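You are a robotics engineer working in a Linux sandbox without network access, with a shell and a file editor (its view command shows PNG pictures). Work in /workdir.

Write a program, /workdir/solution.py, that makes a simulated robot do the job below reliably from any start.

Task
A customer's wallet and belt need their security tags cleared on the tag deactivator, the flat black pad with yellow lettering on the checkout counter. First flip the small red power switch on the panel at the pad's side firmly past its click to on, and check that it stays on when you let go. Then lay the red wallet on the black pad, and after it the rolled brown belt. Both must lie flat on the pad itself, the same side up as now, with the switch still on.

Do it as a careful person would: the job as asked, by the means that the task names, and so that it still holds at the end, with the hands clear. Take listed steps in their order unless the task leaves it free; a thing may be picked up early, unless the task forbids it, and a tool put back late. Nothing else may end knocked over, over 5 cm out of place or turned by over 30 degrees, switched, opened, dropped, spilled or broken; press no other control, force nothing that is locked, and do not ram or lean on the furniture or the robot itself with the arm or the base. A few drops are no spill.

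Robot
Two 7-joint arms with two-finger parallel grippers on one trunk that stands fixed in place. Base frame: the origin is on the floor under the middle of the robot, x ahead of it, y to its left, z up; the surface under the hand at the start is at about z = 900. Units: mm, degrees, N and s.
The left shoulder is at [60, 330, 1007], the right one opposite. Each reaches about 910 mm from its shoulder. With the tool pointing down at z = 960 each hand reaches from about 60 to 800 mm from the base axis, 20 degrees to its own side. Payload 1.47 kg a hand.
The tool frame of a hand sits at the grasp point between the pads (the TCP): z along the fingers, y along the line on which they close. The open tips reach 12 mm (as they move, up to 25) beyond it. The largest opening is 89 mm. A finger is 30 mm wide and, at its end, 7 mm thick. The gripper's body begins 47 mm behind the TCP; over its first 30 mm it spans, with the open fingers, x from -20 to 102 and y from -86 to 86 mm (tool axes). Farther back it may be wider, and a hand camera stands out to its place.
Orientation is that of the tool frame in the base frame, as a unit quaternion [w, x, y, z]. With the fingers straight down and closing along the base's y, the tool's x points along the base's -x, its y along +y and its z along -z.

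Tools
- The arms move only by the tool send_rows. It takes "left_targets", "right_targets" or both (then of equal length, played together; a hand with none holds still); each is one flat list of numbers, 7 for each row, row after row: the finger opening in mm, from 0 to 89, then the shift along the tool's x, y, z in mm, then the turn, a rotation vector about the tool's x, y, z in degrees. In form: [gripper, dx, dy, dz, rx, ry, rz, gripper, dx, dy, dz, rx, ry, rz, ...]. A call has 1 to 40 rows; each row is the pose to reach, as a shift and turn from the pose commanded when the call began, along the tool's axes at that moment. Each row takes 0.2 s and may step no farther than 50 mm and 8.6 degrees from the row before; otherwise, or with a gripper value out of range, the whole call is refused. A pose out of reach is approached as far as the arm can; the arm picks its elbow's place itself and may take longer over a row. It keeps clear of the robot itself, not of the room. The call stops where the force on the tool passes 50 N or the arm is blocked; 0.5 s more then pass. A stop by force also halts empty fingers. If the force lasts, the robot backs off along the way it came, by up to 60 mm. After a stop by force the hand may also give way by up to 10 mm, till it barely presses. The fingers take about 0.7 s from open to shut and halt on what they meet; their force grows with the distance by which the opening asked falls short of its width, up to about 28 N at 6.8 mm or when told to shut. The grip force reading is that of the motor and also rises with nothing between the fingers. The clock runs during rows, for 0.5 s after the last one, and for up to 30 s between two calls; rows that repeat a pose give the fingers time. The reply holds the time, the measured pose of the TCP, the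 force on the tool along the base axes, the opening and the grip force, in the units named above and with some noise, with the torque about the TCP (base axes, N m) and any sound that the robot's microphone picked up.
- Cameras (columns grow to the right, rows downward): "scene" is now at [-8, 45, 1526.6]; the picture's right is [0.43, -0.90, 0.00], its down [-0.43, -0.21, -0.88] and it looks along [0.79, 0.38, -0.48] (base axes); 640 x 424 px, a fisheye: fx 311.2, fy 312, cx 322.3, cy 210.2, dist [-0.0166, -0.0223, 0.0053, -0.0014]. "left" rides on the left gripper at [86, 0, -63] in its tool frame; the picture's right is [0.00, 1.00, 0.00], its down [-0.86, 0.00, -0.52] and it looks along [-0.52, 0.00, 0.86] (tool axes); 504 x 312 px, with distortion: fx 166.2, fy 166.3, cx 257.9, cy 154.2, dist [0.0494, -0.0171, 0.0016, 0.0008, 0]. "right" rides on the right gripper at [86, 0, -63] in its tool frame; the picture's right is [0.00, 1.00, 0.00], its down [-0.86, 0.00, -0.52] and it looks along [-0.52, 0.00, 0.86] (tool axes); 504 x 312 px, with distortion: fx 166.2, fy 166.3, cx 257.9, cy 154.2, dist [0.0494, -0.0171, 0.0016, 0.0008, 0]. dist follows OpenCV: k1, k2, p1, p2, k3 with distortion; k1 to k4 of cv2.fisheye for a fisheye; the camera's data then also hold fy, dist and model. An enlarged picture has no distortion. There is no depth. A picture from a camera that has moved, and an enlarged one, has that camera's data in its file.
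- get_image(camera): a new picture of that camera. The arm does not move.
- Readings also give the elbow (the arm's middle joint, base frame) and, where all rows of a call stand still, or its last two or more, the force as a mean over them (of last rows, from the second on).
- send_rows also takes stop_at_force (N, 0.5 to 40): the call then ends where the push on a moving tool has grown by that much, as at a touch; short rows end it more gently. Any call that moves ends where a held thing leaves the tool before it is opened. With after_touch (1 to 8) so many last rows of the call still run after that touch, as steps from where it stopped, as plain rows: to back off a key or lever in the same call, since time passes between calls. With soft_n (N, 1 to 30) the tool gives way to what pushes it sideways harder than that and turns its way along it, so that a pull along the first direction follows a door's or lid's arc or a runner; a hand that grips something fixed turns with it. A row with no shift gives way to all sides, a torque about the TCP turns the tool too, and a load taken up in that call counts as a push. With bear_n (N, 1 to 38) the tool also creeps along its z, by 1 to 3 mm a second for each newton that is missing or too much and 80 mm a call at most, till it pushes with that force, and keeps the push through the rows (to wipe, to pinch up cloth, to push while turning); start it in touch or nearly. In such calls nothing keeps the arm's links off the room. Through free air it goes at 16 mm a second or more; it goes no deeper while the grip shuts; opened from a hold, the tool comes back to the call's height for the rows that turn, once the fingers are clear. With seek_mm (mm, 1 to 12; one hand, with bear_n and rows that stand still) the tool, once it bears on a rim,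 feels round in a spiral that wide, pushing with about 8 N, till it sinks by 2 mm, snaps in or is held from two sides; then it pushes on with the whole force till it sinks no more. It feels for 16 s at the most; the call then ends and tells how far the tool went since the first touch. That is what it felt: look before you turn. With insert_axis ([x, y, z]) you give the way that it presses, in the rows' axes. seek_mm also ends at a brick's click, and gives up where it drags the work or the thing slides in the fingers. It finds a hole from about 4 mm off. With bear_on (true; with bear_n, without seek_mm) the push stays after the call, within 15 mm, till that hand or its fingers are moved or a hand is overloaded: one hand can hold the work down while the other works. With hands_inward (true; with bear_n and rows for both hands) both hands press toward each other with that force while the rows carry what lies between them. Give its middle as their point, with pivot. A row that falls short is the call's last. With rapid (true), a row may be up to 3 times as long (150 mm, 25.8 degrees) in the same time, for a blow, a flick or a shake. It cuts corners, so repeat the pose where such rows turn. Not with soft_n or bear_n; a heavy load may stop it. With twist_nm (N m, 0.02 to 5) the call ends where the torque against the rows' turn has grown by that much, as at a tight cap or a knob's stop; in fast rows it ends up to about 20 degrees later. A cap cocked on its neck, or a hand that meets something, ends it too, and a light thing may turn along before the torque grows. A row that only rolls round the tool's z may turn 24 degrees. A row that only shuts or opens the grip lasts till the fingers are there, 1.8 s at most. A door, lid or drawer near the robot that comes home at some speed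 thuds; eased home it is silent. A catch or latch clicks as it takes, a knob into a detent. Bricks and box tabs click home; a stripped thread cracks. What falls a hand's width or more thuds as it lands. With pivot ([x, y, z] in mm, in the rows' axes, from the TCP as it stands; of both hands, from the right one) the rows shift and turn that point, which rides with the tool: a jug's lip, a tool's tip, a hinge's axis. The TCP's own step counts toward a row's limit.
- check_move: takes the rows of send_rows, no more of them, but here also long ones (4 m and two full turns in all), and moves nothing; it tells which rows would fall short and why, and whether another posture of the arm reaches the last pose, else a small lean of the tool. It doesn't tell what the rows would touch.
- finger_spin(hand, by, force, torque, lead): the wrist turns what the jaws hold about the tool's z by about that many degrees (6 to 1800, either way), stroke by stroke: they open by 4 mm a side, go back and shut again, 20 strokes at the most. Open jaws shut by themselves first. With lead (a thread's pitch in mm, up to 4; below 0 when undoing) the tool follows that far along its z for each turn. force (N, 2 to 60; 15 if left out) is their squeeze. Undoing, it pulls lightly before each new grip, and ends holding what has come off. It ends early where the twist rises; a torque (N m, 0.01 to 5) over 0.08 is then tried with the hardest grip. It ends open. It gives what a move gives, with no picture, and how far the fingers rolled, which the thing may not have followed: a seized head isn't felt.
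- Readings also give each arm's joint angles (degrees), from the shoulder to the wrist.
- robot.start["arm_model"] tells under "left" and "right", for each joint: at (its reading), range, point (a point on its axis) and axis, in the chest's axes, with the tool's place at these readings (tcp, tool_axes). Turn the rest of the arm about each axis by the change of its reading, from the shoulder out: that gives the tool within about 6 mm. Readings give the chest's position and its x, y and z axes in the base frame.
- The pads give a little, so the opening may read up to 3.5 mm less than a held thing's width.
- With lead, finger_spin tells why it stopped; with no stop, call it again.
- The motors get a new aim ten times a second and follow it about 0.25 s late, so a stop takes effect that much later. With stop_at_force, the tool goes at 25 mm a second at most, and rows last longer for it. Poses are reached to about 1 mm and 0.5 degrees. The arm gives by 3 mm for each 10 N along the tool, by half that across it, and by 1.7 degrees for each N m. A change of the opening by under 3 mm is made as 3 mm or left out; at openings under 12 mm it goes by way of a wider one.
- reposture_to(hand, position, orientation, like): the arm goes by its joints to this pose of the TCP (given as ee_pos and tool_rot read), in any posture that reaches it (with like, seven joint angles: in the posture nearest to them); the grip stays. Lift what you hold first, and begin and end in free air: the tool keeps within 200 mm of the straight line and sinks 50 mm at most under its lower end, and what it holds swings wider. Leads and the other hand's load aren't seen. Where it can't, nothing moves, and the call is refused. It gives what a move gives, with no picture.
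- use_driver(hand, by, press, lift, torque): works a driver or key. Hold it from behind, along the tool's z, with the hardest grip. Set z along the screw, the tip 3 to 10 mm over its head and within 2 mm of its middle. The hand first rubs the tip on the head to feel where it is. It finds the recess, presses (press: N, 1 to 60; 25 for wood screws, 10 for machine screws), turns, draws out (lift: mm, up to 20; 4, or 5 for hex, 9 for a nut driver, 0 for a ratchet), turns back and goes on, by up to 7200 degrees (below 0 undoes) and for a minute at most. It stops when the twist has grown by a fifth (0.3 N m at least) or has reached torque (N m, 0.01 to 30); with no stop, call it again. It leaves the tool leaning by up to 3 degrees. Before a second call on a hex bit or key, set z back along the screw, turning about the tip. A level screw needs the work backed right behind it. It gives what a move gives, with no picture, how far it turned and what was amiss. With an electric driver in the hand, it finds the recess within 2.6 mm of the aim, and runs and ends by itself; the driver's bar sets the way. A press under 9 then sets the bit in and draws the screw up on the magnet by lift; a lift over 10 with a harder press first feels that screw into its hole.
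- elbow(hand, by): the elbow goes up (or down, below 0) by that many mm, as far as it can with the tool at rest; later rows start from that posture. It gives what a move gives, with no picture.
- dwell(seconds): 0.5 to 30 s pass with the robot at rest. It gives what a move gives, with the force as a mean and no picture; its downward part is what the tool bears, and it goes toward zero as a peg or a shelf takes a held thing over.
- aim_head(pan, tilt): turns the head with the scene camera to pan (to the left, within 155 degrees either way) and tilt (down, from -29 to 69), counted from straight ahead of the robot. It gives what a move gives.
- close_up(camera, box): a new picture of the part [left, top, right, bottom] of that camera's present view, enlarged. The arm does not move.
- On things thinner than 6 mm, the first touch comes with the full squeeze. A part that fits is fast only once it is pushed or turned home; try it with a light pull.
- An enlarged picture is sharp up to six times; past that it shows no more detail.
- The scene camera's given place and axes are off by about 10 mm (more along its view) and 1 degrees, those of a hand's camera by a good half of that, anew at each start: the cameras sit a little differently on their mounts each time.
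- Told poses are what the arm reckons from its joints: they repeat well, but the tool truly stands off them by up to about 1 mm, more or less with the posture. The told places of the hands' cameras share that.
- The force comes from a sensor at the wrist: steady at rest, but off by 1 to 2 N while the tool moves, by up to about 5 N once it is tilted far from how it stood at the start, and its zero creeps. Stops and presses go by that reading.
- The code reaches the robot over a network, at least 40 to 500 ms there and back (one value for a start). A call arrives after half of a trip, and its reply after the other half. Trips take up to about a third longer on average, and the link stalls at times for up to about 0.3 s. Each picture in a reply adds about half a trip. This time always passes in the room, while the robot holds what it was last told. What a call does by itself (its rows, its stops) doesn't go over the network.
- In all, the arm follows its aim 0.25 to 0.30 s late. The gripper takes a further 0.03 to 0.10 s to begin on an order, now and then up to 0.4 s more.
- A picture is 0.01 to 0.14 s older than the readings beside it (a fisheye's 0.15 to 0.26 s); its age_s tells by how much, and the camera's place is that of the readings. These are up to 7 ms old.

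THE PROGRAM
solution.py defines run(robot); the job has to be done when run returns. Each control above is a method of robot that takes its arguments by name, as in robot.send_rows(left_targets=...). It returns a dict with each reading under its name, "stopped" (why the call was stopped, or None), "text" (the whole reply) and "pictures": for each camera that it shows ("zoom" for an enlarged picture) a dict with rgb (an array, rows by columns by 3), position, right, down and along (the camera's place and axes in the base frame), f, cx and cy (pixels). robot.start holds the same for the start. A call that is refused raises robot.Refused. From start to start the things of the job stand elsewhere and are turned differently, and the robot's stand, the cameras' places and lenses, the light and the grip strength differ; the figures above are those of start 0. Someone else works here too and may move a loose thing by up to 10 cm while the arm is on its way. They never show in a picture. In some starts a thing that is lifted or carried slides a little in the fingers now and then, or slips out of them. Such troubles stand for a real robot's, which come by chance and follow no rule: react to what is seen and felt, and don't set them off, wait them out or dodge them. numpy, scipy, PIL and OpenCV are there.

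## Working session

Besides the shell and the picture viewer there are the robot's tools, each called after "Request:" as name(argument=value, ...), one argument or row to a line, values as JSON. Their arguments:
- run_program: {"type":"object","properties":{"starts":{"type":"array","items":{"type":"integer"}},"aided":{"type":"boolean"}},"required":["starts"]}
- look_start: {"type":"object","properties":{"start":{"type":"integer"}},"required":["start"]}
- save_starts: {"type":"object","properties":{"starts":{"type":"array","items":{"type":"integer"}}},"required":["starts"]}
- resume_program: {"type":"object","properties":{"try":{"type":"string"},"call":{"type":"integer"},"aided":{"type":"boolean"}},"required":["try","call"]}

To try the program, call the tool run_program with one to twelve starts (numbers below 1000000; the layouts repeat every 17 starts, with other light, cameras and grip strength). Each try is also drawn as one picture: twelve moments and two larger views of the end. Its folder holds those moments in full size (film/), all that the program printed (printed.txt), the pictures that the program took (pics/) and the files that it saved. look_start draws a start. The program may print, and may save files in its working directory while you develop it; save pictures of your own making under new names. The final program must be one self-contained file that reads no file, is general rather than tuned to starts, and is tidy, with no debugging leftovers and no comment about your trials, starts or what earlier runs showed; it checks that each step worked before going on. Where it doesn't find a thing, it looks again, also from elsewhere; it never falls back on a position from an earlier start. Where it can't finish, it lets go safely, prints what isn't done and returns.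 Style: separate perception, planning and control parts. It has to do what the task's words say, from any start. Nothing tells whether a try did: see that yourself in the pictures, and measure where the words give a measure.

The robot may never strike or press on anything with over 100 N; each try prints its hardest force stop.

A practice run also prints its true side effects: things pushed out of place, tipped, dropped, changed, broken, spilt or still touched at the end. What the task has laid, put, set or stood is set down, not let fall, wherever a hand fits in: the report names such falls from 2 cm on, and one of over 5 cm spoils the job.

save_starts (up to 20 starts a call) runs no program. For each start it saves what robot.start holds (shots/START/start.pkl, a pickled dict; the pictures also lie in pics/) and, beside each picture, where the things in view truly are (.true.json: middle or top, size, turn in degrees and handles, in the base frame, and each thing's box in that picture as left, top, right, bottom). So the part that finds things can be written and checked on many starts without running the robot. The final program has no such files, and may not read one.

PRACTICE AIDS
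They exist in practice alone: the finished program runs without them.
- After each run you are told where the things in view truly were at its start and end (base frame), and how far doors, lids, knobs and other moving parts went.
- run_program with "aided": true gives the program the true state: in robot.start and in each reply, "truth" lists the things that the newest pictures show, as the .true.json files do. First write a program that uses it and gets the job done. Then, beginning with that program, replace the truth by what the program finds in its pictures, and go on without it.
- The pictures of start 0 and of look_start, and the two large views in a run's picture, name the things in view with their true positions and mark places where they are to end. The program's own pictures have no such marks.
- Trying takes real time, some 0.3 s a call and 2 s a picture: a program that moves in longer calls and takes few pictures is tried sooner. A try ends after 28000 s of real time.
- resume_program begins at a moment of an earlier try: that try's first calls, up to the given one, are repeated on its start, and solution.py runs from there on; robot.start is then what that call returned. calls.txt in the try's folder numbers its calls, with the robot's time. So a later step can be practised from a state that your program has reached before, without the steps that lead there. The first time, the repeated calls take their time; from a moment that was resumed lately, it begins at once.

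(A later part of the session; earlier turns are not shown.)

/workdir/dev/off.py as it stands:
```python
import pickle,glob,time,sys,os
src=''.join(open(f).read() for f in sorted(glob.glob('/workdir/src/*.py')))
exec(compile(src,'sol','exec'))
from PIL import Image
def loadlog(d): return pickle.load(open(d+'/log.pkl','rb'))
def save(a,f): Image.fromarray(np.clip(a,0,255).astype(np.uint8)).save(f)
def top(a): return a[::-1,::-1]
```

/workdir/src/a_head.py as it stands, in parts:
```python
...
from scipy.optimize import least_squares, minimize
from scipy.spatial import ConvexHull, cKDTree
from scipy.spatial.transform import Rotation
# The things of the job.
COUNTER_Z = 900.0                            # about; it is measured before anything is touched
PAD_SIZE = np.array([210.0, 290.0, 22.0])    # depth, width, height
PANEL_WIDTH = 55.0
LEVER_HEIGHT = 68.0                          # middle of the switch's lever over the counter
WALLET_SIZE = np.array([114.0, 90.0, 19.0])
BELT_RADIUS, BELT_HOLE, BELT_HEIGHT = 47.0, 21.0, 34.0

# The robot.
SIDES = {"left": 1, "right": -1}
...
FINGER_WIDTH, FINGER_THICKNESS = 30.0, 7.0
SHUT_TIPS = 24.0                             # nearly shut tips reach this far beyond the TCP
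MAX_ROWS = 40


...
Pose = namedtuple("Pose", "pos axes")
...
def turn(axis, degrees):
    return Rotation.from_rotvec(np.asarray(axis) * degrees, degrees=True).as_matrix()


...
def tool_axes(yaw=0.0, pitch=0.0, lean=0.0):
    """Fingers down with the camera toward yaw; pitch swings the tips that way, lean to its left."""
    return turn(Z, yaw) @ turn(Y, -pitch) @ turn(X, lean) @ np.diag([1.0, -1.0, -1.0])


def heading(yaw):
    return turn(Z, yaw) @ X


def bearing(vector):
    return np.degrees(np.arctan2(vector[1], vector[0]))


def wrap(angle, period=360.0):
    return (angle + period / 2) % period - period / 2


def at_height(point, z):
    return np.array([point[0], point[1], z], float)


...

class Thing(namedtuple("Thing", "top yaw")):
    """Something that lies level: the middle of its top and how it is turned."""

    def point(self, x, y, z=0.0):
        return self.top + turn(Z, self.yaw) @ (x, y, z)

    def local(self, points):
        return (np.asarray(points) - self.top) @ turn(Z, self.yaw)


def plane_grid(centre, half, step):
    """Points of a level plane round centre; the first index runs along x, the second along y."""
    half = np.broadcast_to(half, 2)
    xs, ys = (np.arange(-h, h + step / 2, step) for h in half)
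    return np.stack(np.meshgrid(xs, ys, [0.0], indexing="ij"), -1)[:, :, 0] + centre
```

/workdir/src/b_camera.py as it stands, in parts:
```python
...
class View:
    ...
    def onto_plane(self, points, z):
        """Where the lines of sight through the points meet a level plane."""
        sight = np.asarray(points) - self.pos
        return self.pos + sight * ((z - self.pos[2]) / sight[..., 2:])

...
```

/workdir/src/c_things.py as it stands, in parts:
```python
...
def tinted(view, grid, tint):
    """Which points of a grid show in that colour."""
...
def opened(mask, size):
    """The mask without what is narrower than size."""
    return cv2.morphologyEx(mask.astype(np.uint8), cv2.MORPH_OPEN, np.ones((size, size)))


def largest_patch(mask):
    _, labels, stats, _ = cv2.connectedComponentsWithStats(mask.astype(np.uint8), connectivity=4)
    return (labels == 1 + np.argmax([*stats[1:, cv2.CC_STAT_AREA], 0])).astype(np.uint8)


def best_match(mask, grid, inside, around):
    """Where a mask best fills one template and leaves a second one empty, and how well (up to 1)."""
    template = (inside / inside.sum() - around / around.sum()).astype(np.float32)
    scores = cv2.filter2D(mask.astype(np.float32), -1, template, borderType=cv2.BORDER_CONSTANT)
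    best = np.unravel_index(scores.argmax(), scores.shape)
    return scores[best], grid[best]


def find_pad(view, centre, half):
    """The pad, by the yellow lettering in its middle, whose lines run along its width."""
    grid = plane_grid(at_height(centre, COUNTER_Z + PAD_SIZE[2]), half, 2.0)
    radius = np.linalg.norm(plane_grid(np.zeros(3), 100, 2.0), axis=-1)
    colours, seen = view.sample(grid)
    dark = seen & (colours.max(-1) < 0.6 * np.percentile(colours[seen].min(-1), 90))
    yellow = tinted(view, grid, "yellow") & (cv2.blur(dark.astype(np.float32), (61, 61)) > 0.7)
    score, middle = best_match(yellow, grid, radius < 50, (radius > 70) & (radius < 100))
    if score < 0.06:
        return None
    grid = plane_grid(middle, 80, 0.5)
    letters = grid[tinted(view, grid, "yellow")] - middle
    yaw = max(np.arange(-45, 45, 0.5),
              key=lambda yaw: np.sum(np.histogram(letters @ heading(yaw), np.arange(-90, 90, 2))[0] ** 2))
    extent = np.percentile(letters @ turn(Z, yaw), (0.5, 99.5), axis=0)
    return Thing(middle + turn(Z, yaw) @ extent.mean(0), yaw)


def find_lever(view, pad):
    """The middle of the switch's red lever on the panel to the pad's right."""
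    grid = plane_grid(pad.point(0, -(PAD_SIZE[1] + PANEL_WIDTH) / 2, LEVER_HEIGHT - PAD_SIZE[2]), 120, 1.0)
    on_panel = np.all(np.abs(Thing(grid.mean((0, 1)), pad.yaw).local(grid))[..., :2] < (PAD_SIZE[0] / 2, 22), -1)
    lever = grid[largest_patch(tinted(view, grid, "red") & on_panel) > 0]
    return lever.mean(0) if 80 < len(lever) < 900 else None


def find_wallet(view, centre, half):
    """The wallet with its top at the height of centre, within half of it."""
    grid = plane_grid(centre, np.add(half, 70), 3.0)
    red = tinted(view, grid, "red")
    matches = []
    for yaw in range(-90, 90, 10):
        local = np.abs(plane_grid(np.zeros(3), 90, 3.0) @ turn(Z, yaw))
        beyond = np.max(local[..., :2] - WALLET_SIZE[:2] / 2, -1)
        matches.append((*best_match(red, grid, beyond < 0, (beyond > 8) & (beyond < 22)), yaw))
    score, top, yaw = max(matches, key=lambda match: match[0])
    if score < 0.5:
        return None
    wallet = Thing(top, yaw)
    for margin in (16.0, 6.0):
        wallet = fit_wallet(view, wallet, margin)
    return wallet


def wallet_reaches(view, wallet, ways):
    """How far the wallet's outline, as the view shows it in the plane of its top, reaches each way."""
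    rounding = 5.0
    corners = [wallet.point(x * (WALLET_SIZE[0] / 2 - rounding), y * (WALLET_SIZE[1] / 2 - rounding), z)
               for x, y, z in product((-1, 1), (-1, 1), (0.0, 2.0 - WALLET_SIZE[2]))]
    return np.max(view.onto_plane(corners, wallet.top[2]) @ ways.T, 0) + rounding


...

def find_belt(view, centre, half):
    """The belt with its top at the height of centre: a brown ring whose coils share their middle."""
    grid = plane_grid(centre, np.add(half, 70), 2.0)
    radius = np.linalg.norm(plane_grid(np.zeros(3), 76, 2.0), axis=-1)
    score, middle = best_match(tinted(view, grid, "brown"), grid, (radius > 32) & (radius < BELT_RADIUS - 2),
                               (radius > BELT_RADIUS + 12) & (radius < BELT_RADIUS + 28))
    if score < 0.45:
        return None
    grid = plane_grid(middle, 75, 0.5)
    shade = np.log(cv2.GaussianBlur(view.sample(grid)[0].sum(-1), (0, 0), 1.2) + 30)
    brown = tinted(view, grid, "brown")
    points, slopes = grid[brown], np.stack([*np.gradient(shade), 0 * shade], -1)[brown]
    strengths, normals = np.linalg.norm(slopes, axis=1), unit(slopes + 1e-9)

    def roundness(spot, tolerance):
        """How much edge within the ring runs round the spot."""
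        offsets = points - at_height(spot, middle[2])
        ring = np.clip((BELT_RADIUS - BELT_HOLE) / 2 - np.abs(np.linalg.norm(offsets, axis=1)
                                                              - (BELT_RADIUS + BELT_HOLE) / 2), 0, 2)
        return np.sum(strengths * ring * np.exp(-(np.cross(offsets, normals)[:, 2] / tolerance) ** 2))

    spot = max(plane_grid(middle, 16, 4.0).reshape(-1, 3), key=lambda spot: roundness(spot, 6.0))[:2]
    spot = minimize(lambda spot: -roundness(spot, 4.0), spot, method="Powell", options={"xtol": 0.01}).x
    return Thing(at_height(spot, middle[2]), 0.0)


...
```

View /workdir/pics/ov.png

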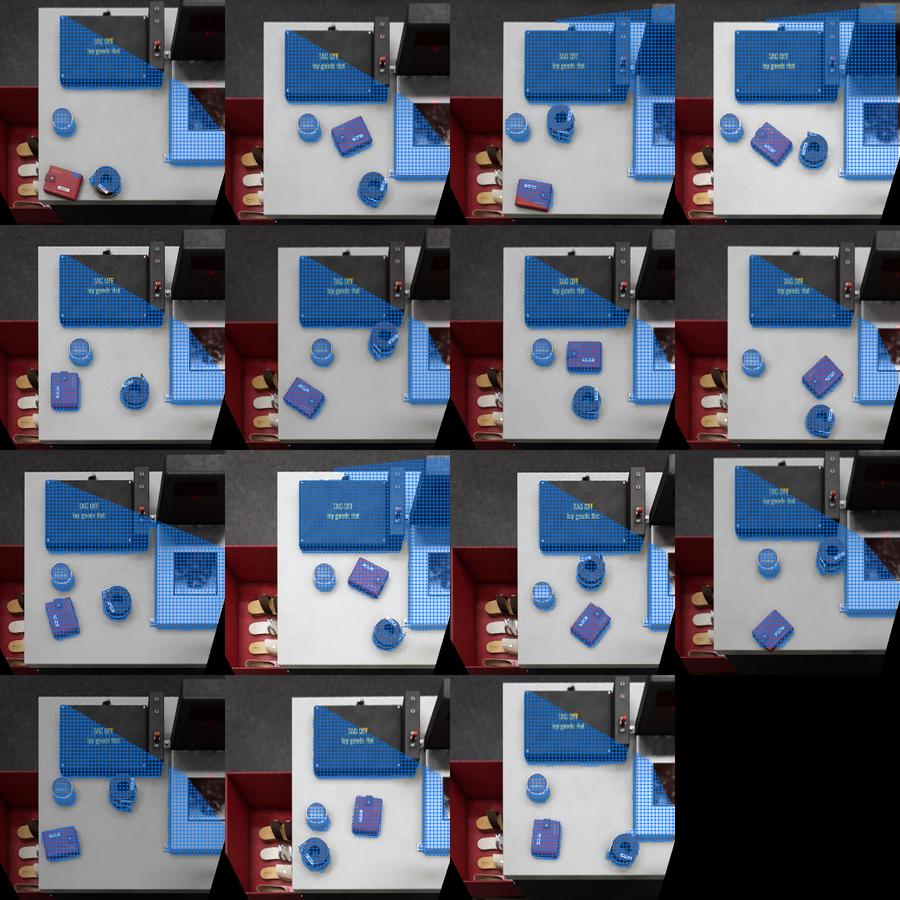

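```bash
cd /workdir && python - <<'E'
s=open('src/a_head.py').read()
a=s.index('class Thing('); b=s.index('def plane_grid(')
s=s[:a]+'''class Thing(namedtuple("Thing", "top yaw size rounding")):
    """A level block with rounded corners, placed by the middle of its top."""

    def point(self, x, y, z=0.0):
        return self.top + turn(Z, self.yaw) @ (x, y, z)

    def local(self, points):
        return (np.asarray(points) - self.top) @ turn(Z, self.yaw)

    def outline(self):
        corners = np.where(COMPASS < 0, -1, 1) * (*(self.size[:2] / 2 - self.rounding), 0.0)
        return self.top + (corners + self.rounding * COMPASS) @ turn(Z, self.yaw).T

    def gap(self, points):
        """How far the points lie outside the outline, seen from above; below zero inside it."""
        beyond = np.abs(self.local(points)[..., :2]) - (self.size[:2] / 2 - self.rounding)
        return np.linalg.norm(np.maximum(beyond, 0), axis=-1) + np.minimum(beyond.max(-1), 0) - self.rounding


COMPASS = np.array([heading(yaw) for yaw in range(5, 360, 10)])


def pad_at(top, yaw):
    return Thing(top, yaw, PAD_SIZE, 0.0)


def wallet_at(top, yaw):
    return Thing(top, yaw, WALLET_SIZE, 5.0)


def belt_at(top):
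    return Thing(top, 0.0, BELT_SIZE, BELT_RADIUS)


def panel_of(pad):
    return Thing(pad.point(0, -(PAD_SIZE[1] + PANEL_SIZE[1]) / 2, PANEL_SIZE[2] - PAD_SIZE[2]),
                 pad.yaw, PANEL_SIZE, 0.0)


'''+s[b:]
s=s.replace('''COUNTER_Z = 900.0                            # about; it is measured before anything is touched
PAD_SIZE = np.array([210.0, 290.0, 22.0])    # depth, width, height
PANEL_WIDTH = 55.0
''','''COUNTER_Z = 900.0
PAD_SIZE = np.array([210.0, 290.0, 22.0])    # depth, width, height
PANEL_SIZE = np.array([210.0, 58.0, 46.0])
''')
s=s.replace('''BELT_RADIUS, BELT_HOLE, BELT_HEIGHT = 47.0, 21.0, 34.0
''','''BELT_SIZE = np.array([94.0, 94.0, 34.0])
BELT_RADIUS, HOLE_RADIUS = BELT_SIZE[0] / 2, 21.0
''')
s=s.replace('''MAX_ROWS = 40
''','''SHOULDER = np.array([60.0, 330.0, 1007.0])   # the left one
ARM_LENGTH = 649.0                           # from the shoulder to the wrist's last bend ...
WRIST_BACK, WRIST_ASIDE = 247.0, 76.0        # ... which lies this far behind and beside the TCP
MAX_ROWS = 40
''')
s=s.replace('import ConvexHull, cKDTree','import cKDTree')
open('src/a_head.py','w').write(s)

s=open('src/c_things.py').read()
s=s.replace('return Thing(middle + turn(Z, yaw) @ extent.mean(0), yaw)','return pad_at(middle + turn(Z, yaw) @ extent.mean(0), yaw)')
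a=s.index('    grid = plane_grid(pad.point(0, -(PAD_SIZE[1] + PANEL_WIDTH)'); b=s.index('    return lever.mean(0)')
s=s[:a]+'''    panel = panel_of(pad)
    grid = plane_grid(at_height(panel.top, COUNTER_Z + LEVER_HEIGHT), 120, 1.0)
    lever = grid[largest_patch(tinted(view, grid, "red") & (panel.gap(grid) < -5)) > 0]
'''+s[b:]
s=s.replace('''        local = np.abs(plane_grid(np.zeros(3), 90, 3.0) @ turn(Z, yaw))
        beyond = np.max(local[..., :2] - WALLET_SIZE[:2] / 2, -1)
        matches.append((*best_match(red, grid, beyond < 0, (beyond > 8) & (beyond < 22)), yaw))
''','''        gap = wallet_at(centre, yaw).gap(plane_grid(centre, 90, 3.0))
        matches.append((*best_match(red, grid, gap < 0, (gap > 8) & (gap < 22)), yaw))
''')
s=s.replace('wallet = Thing(top, yaw)','wallet = wallet_at(top, yaw)')
a=s.index('def wallet_reaches('); b=s.index('def find_belt(')
s=s[:a]+'''def extents(view, thing):
    """How far a thing's silhouette, laid on the plane of its top, reaches each way."""
    rim = thing.outline()
    foot = view.onto_plane(rim - (thing.size[2] - 2) * Z, thing.top[2])
    return np.max(np.vstack([rim, foot]) @ COMPASS.T, 0)


def fit_wallet(view, guess, margin):
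    """Fit the wallet's silhouette to the red that lies within a margin round the guessed one."""
    grid = plane_grid(guess.top, 110, 1.0)
    red = grid[opened(tinted(view, grid, "red"), 3) > 0] @ COMPASS.T
    shown = red[np.all(red < extents(view, guess) + margin, 1)].max(0)

    def moved(change):
        return wallet_at(guess.top + (change[0], change[1], 0.0), guess.yaw + change[2])

    return moved(least_squares(lambda change: extents(view, moved(change)) - shown,
                               np.zeros(3), loss="cauchy", f_scale=1.5).x)


'''+s[b:]
s=s.replace('BELT_HOLE','HOLE_RADIUS').replace('return Thing(at_height(spot, middle[2]), 0.0)','return belt_at(at_height(spot, middle[2]))')
open('src/c_things.py','w').write(s)
E
cat > src/d_plan.py <<'E'
# ----------------------------------------------------------------------------------------
# Planning
# ----------------------------------------------------------------------------------------

PINCH_LEAN = 18.0        # both hands lean outward, so that only their tips come close
PINCH_DEPTH = 7.0        # the tips meet the wallet this far under its top
PINCH_GAP = 9.0          # the tips' distance from the wallet as they come and go
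BELT_OPENING = 54.0      # with this opening the inner finger stands in the middle of the hole
BELT_DEPTH = 22.0
CARRY_Z = COUNTER_Z + 45.0   # carried things pass this high, clear of all that lies on the counter
EDGE_MARGIN = 14.0       # things are laid this far within the pad's edge
ROOMY = 16.0             # more room than this is not sought

Scene = namedtuple("Scene", "pad lever wallet belt clutter")
Pinch = namedtuple("Pinch", "width pitch yaw end")


class Room:
    """What the hands have to keep clear of while they handle one thing."""

    def __init__(self, scene, handled):
        pad, panel = scene.pad, panel_of(scene.pad)
        lever = Thing(at_height(scene.lever, COUNTER_Z + LEVER_HEIGHT + 15), pad.yaw, np.array([44.0, 12.0]), 0.0)
        scanner = Thing(panel.point(60, -145, 90), pad.yaw, np.array([210.0, 210.0]), 0.0)
        goods = [thing for thing in (scene.wallet, scene.belt) if thing is not None]
        self.blocks = [pad, panel, lever, scanner] + [thing for thing in goods if thing is not handled]
        known = np.min([thing.gap(scene.clutter) - thing.size[2] for thing in (pad, panel, *goods)], 0) < 0
        self.clutter = cKDTree(scene.clutter[~known, :2])

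    def clearance(self, points):
        beside = [self.clutter.query(points[:, :2])[0]] + [block.gap(points) for block in self.blocks]
        tops = [COUNTER_Z + BELT_SIZE[2]] + [block.top[2] for block in self.blocks]
        above = points[:, 2] - np.array(tops)[:, None]
        return np.min(np.where(above > 0, np.hypot(np.maximum(beside, 0), 2 * above), beside))


def hand_points(pose, opening):
    """Points all over the outside of a gripper."""
    half = opening / 2
    profile = np.array([(15, half + 7, 24), (15, half + 13, 14), (15, half + 19, -20),
                        (8, half + 51, -38), (22, 50, -47), (37, 50, -150)])
    edge = np.linspace(profile[:-1], profile[1:], 5).reshape(-1, 3)
    points = [edge * (x, y, 1) for x, y in product((-1, 0, 1), (-1, 1))]
    camera_and_box = list(product((75, 110), (-16, 16), (-60,))) + list(product((-56,), (-18, 18), (-83,)))
    return pose.pos + np.vstack([*points, camera_and_box]) @ pose.axes.T


def spare_reach(hand, pose):
    """How much farther the arm could stretch at this pose."""
    wrist = (pose.pos - SHOULDER * (1, SIDES[hand], 1)) @ pose.axes - WRIST_BACK * Z
    return ARM_LENGTH - np.hypot(np.hypot(wrist[0], wrist[1]) - WRIST_ASIDE, wrist[2])


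def bearing_from(hand, point):
    return bearing(point - SHOULDER * (1, SIDES[hand], 1))


def switch_pose(pad, lever, along, up=0.0, pitch=22.0):
    """The shut right hand with the front of its tips so far along the lever's way from its middle."""
    axes = tool_axes(pad.yaw, pitch)
    return Pose(lever + along * heading(pad.yaw) + up * Z - axes @ (FINGER_WIDTH / 2, 0, SHUT_TIPS), axes)


def pinch_poses(top, yaw, width, pitch):
    """Both shut hands, with the inner edges of their tips a width apart round a wallet's top."""
    poses = {}
    for hand, side in SIDES.items():
        axes = tool_axes(yaw, pitch, -side * PINCH_LEAN)
        edge = top - PINCH_DEPTH * Z + side * width / 2 * heading(yaw + 90)
        poses[hand] = Pose(edge - axes @ (0, side * FINGER_THICKNESS, SHUT_TIPS), axes)
    return poses


def wall_pose(top, yaw, pitch):
    """A hand astride the left wall of the belt, as seen toward yaw."""
    inner = np.sqrt(HOLE_RADIUS ** 2 - (FINGER_WIDTH / 2) ** 2)     # where a flat finger meets the hole
    tips = top - BELT_DEPTH * Z + (inner + BELT_RADIUS) / 2 * heading(yaw + 90)
    axes = tool_axes(yaw, pitch)
    return Pose(tips - axes @ (SHUT_TIPS * Z) - BELT_DEPTH / 2 * np.tan(np.radians(pitch)) * -heading(yaw), axes)


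def on_pad(pad, thing, y):
    """The thing laid on the pad, as near to its front edge as is safe and y left of its middle."""
    reach = -np.min((thing.outline() - thing.top) @ heading(pad.yaw))
    return thing._replace(top=pad.point(reach + EDGE_MARGIN - PAD_SIZE[0] / 2, y, thing.size[2]))


def belt_place(pad):
    return on_pad(pad, belt_at(pad.top), PAD_SIZE[1] / 2 - EDGE_MARGIN - BELT_RADIUS)


def pad_margin(pad, thing):
    return -np.max(pad.gap(thing.outline()))


def apart(wallet, belt):
    return wallet.gap(belt.top) - BELT_RADIUS


def wallet_plans(scene, wallet):
    """Ways to pinch the wallet and lay it on the pad's right part, the best first."""
    room, pad = Room(scene, scene.wallet), scene.pad
    plans = []
    for quarter, pitch in product((0, 1), (10.0, 15.0, 20.0, 25.0, 30.0)):
        width, ahead = WALLET_SIZE[1 - quarter], bearing(wallet.top)
        yaw = ahead + wrap(wallet.yaw + 90 * quarter - ahead, 180.0)

        def room_at(top, yaw):
            poses = pinch_poses(top, yaw, width + 2 * PINCH_GAP, pitch)
            return min(min(room.clearance(hand_points(pose, 0.0)), spare_reach(hand, pose) + 8)
                       for hand, pose in poses.items())

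        ends = []
        for swing, y in product((0, -10, -20, 10), range(-80, 1, 5)):
            end = on_pad(pad, wallet_at(pad.top, pad.yaw + swing - 90 * quarter), y)
            spare = min(room_at(end.top, pad.yaw + swing), pad_margin(pad, end) + 2, apart(end, belt_place(pad)) - 4)
            ends.append((min(spare, ROOMY) + 0.05 * spare - 0.1 * abs(swing), spare, end._replace(yaw=pad.yaw + swing)))
        merit, spare, end = max(ends, key=lambda entry: entry[0])
        if spare > 8:
            merit += min(room_at(wallet.top, yaw), ROOMY) - 0.25 * max(abs(yaw - ahead) - 35, 0) - 0.2 * pitch
            plans.append((merit, Pinch(width, pitch, yaw, end), spare, room_at(wallet.top, yaw)))
    return sorted(plans, key=lambda entry: -entry[0])


E
cat > dev/t_plan.py <<'E'
exec(open('/workdir/dev/off.py').read())
np.set_printoptions(precision=0,suppress=True,linewidth=170)
for PINCH_LEAN in (15.,22.):
  for px,py in product((760,810),(-20,30,80,130)):
    pad=pad_at(np.array([px,py,922.]),0)
    line=f'{PINCH_LEAN} {px} {py}'
    for wy in (0,90):
        w=wallet_at(np.array([450.,0,919]),wy)
        sc=Scene(pad,np.array([px-42.,py-175,968]),w,None,np.array([[0.,900,920]]))
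        t=time.process_time()
        P=[p for p in wallet_plans(sc,w) if abs(p[1].yaw)<1]
        line+=' | '+(f'w{P[0][1].width} p{P[0][1].pitch} {pad.local(P[0][1].end.top)[:2]} sw{P[0][1].end.yaw} spare {P[0][2]:.0f}' if P else 'none')
    b=belt_place(pad)
    print(line,'belt',[round(spare_reach('left',wall_pose(b.top,bearing_from('left',b.top),p))) for p in (0,5,10,15)],round(time.process_time()-t,1))
E
python dev/t_plan.py
```

```text
15.0 760 -20 | w90.0 p10.0 [-34. -25.] sw0 spare 12 | w114.0 p15.0 [-31. -45.] sw-20 spare 9 belt [-14, 10, 33, 57] 0.5
15.0 760 30 | w90.0 p10.0 [-34. -25.] sw0 spare 12 | w114.0 p15.0 [-31. -45.] sw-20 spare 9 belt [3, 26, 50, 73] 0.5
15.0 760 80 | w90.0 p10.0 [-34. -25.] sw0 spare 12 | w114.0 p10.0 [-31. -45.] sw-20 spare 9 belt [16, 40, 63, 86] 0.5
15.0 760 130 | w90.0 p10.0 [-34. -25.] sw0 spare 12 | w114.0 p10.0 [-31. -45.] sw-20 spare 9 belt [26, 50, 73, 96] 0.5
15.0 810 -20 | w90.0 p15.0 [-34. -30.] sw0 spare 9 | none belt [-58, -35, -11, 12] 0.5
15.0 810 30 | w90.0 p10.0 [-34. -30.] sw0 spare 10 | none belt [-43, -19, 4, 27] 0.5
15.0 810 80 | w90.0 p15.0 [-34. -30.] sw0 spare 9 | none belt [-30, -7, 17, 40] 0.5
15.0 810 130 | none | none belt [-21, 3, 26, 49] 0.6
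22.0 760 -20 | w90.0 p10.0 [-34. -25.] sw0 spare 8 | none belt [-14, 10, 33, 57] 0.6
22.0 760 30 | w90.0 p10.0 [-34. -25.] sw0 spare 8 | none belt [3, 26, 50, 73] 0.5
22.0 760 80 | w90.0 p10.0 [-34. -25.] sw0 spare 8 | none belt [16, 40, 63, 86] 0.5
22.0 760 130 | w90.0 p10.0 [-34. -25.] sw0 spare 8 | none belt [26, 50, 73, 96] 0.5
22.0 810 -20 | none | none belt [-58, -35, -11, 12] 0.5
22.0 810 30 | w90.0 p10.0 [-34. -25.] sw0 spare 8 | none belt [-43, -19, 4, 27] 0.5
22.0 810 80 | none | none belt [-30, -7, 17, 40] 0.5
22.0 810 130 | none | none belt [-21, 3, 26, 49] 0.5
```

```bash
cd /workdir && sed -i 's/np.array(\[44.0, 12.0\])/np.array([22.0, 12.0])/; s/PINCH_GAP = 9.0 /PINCH_GAP = 5.0 /; s/for swing, y in product((0, -10, -20, 10), range(-80, 1, 5))/for swing, y in product((0, -5,-10,-15, -20,-25), range(-80, 1, 5))/; s/- 0.2 \* pitch/- 0.05 * pitch/' src/d_plan.py && sed -i 's/(15.,22.)/(12.,16.)/' dev/t_plan.py && python dev/t_plan.py
```

```text
12.0 760 -20 | w90.0 p10.0 [-34. -35.] sw0 spare 13 | w114.0 p15.0 [-38. -40.] sw-10 spare 11 belt [-14, 10, 33, 57] 0.8
12.0 760 30 | w90.0 p10.0 [-34. -35.] sw0 spare 13 | w114.0 p10.0 [-34. -45.] sw-15 spare 12 belt [3, 26, 50, 73] 0.7
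12.0 760 80 | w90.0 p10.0 [-34. -35.] sw0 spare 13 | w114.0 p10.0 [-34. -45.] sw-15 spare 12 belt [16, 40, 63, 86] 0.7
12.0 760 130 | w90.0 p10.0 [-34. -35.] sw0 spare 13 | w114.0 p10.0 [-34. -45.] sw-15 spare 12 belt [26, 50, 73, 96] 0.7
12.0 810 -20 | w90.0 p15.0 [-34. -25.] sw0 spare 11 | w114.0 p20.0 [-42. -40.] sw-5 spare 8 belt [-58, -35, -11, 12] 0.7
12.0 810 30 | w90.0 p15.0 [-34. -35.] sw0 spare 11 | w114.0 p15.0 [-38. -40.] sw-10 spare 11 belt [-43, -19, 4, 27] 0.8
12.0 810 80 | w90.0 p15.0 [-34. -35.] sw0 spare 11 | w114.0 p15.0 [-38. -40.] sw-10 spare 11 belt [-30, -7, 17, 40] 0.7
12.0 810 130 | w90.0 p20.0 [-34. -40.] sw0 spare 8 | w114.0 p15.0 [-38. -40.] sw-10 spare 11 belt [-21, 3, 26, 49] 0.8
16.0 760 -20 | w90.0 p10.0 [-34. -30.] sw0 spare 11 | w114.0 p15.0 [-34. -50.] sw-15 spare 9 belt [-14, 10, 33, 57] 0.8
16.0 760 30 | w90.0 p10.0 [-34. -30.] sw0 spare 11 | w114.0 p10.0 [-34. -45.] sw-15 spare 10 belt [3, 26, 50, 73] 0.7
16.0 760 80 | w90.0 p10.0 [-34. -30.] sw0 spare 11 | w114.0 p10.0 [-31. -45.] sw-20 spare 11 belt [16, 40, 63, 86] 0.7
16.0 760 130 | w90.0 p10.0 [-34. -30.] sw0 spare 11 | w114.0 p10.0 [-31. -45.] sw-20 spare 11 belt [26, 50, 73, 96] 0.8
16.0 810 -20 | w90.0 p15.0 [-34. -35.] sw0 spare 9 | none belt [-58, -35, -11, 12] 0.7
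16.0 810 30 | w90.0 p10.0 [-34. -30.] sw0 spare 10 | none belt [-43, -19, 4, 27] 0.7
16.0 810 80 | w90.0 p15.0 [-34. -35.] sw0 spare 9 | w114.0 p15.0 [-34. -40.] sw-15 spare 9 belt [-30, -7, 17, 40] 0.8
16.0 810 130 | w90.0 p15.0 [-25. -40.] sw-15 spare 9 | w114.0 p15.0 [-34. -50.] sw-15 spare 9 belt [-21, 3, 26, 49] 0.7
```

```bash
cd /workdir && python - <<'E'
s=open('src/d_plan.py').read()
a=s.index('    def clearance('); b=s.index('def hand_points')
s=s[:a]+'''    def clearance(self, points):
        """The least distance of the points from whatever rises to the lowest of them."""
        beside = np.array([self.clutter.query(points[:, :2])[0]] + [block.gap(points) for block in self.blocks])
        above = points[:, 2] - np.array([[COUNTER_Z + BELT_SIZE[2]]] + [block.top[2:] for block in self.blocks])
        distances = np.where(above > 0, np.hypot(np.maximum(beside, 0), 1.5 * above), beside)
        return np.min(distances[above.min(1) < 2.0])


'''+s[b:]
s=s.replace('''        edge = top - PINCH_DEPTH * Z + side * width / 2 * heading(yaw + 90)
        poses[hand] = Pose(edge - axes @ (0, side * FINGER_THICKNESS, SHUT_TIPS), axes)
''','''        inner_edge = axes @ (0, side * FINGER_THICKNESS, SHUT_TIPS)
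        lowest_corner = axes @ (-FINGER_WIDTH / 2, -side * FINGER_THICKNESS, SHUT_TIPS)
        over_top = top + side * width / 2 * heading(yaw + 90) - inner_edge
        poses[hand] = Pose(at_height(over_top, top[2] - PINCH_DEPTH - lowest_corner[2]), axes)
''').replace("PINCH_DEPTH = 7.0        # the tips meet the wallet this far under its top","PINCH_DEPTH = 15.0       # the tips' lowest corners stand this far under the wallet's top")
open('src/d_plan.py','w').write(s)
E
sed -i 's/(12.,16.)/(15.,20.)/' dev/t_plan.py; python dev/t_plan.py
```

```text
15.0 760 -20 | w90.0 p10.0 [-34. -30.] sw0 spare 16 | w114.0 p25.0 [-38. -45.] sw-10 spare 14 belt [-14, 10, 33, 57] 0.8
15.0 760 30 | w90.0 p10.0 [-34. -30.] sw0 spare 16 | w114.0 p25.0 [-38. -45.] sw-10 spare 14 belt [3, 26, 50, 73] 0.8
15.0 760 80 | w90.0 p10.0 [-34. -30.] sw0 spare 16 | w114.0 p25.0 [-38. -45.] sw-10 spare 14 belt [16, 40, 63, 86] 0.8
15.0 760 130 | w90.0 p10.0 [-34. -30.] sw0 spare 16 | w114.0 p25.0 [-38. -45.] sw-10 spare 14 belt [26, 50, 73, 96] 0.8
15.0 810 -20 | w90.0 p20.0 [-34. -30.] sw0 spare 16 | w114.0 p25.0 [-38. -45.] sw-10 spare 14 belt [-58, -35, -11, 12] 0.8
15.0 810 30 | w90.0 p15.0 [-34. -30.] sw0 spare 16 | w114.0 p25.0 [-38. -45.] sw-10 spare 14 belt [-43, -19, 4, 27] 0.8
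15.0 810 80 | w90.0 p20.0 [-34. -30.] sw0 spare 16 | w114.0 p25.0 [-38. -45.] sw-10 spare 14 belt [-30, -7, 17, 40] 0.8
15.0 810 130 | w90.0 p25.0 [-34. -30.] sw0 spare 16 | w114.0 p25.0 [-38. -45.] sw-10 spare 14 belt [-21, 3, 26, 49] 0.7
20.0 760 -20 | w90.0 p25.0 [-23. -55.] sw-20 spare 16 | w114.0 p25.0 [-34. -45.] sw-15 spare 14 belt [-14, 10, 33, 57] 0.7
20.0 760 30 | w90.0 p25.0 [-23. -55.] sw-20 spare 16 | w114.0 p25.0 [-34. -45.] sw-15 spare 14 belt [3, 26, 50, 73] 0.8
20.0 760 80 | w90.0 p25.0 [-23. -55.] sw-20 spare 16 | w114.0 p25.0 [-34. -45.] sw-15 spare 14 belt [16, 40, 63, 86] 0.8
20.0 760 130 | w90.0 p25.0 [-23. -55.] sw-20 spare 16 | w114.0 p25.0 [-34. -45.] sw-15 spare 14 belt [26, 50, 73, 96] 0.8
20.0 810 -20 | w90.0 p30.0 [-23. -55.] sw-20 spare 16 | w114.0 p25.0 [-34. -45.] sw-15 spare 14 belt [-58, -35, -11, 12] 0.7
20.0 810 30 | w90.0 p25.0 [-23. -45.] sw-20 spare 16 | w114.0 p25.0 [-34. -45.] sw-15 spare 14 belt [-43, -19, 4, 27] 0.8
20.0 810 80 | w90.0 p25.0 [-23. -55.] sw-20 spare 16 | w114.0 p25.0 [-34. -45.] sw-15 spare 14 belt [-30, -7, 17, 40] 0.8
20.0 810 130 | w90.0 p25.0 [-23. -55.] sw-20 spare 16 | w114.0 p25.0 [-34. -45.] sw-15 spare 14 belt [-21, 3, 26, 49] 0.7
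```

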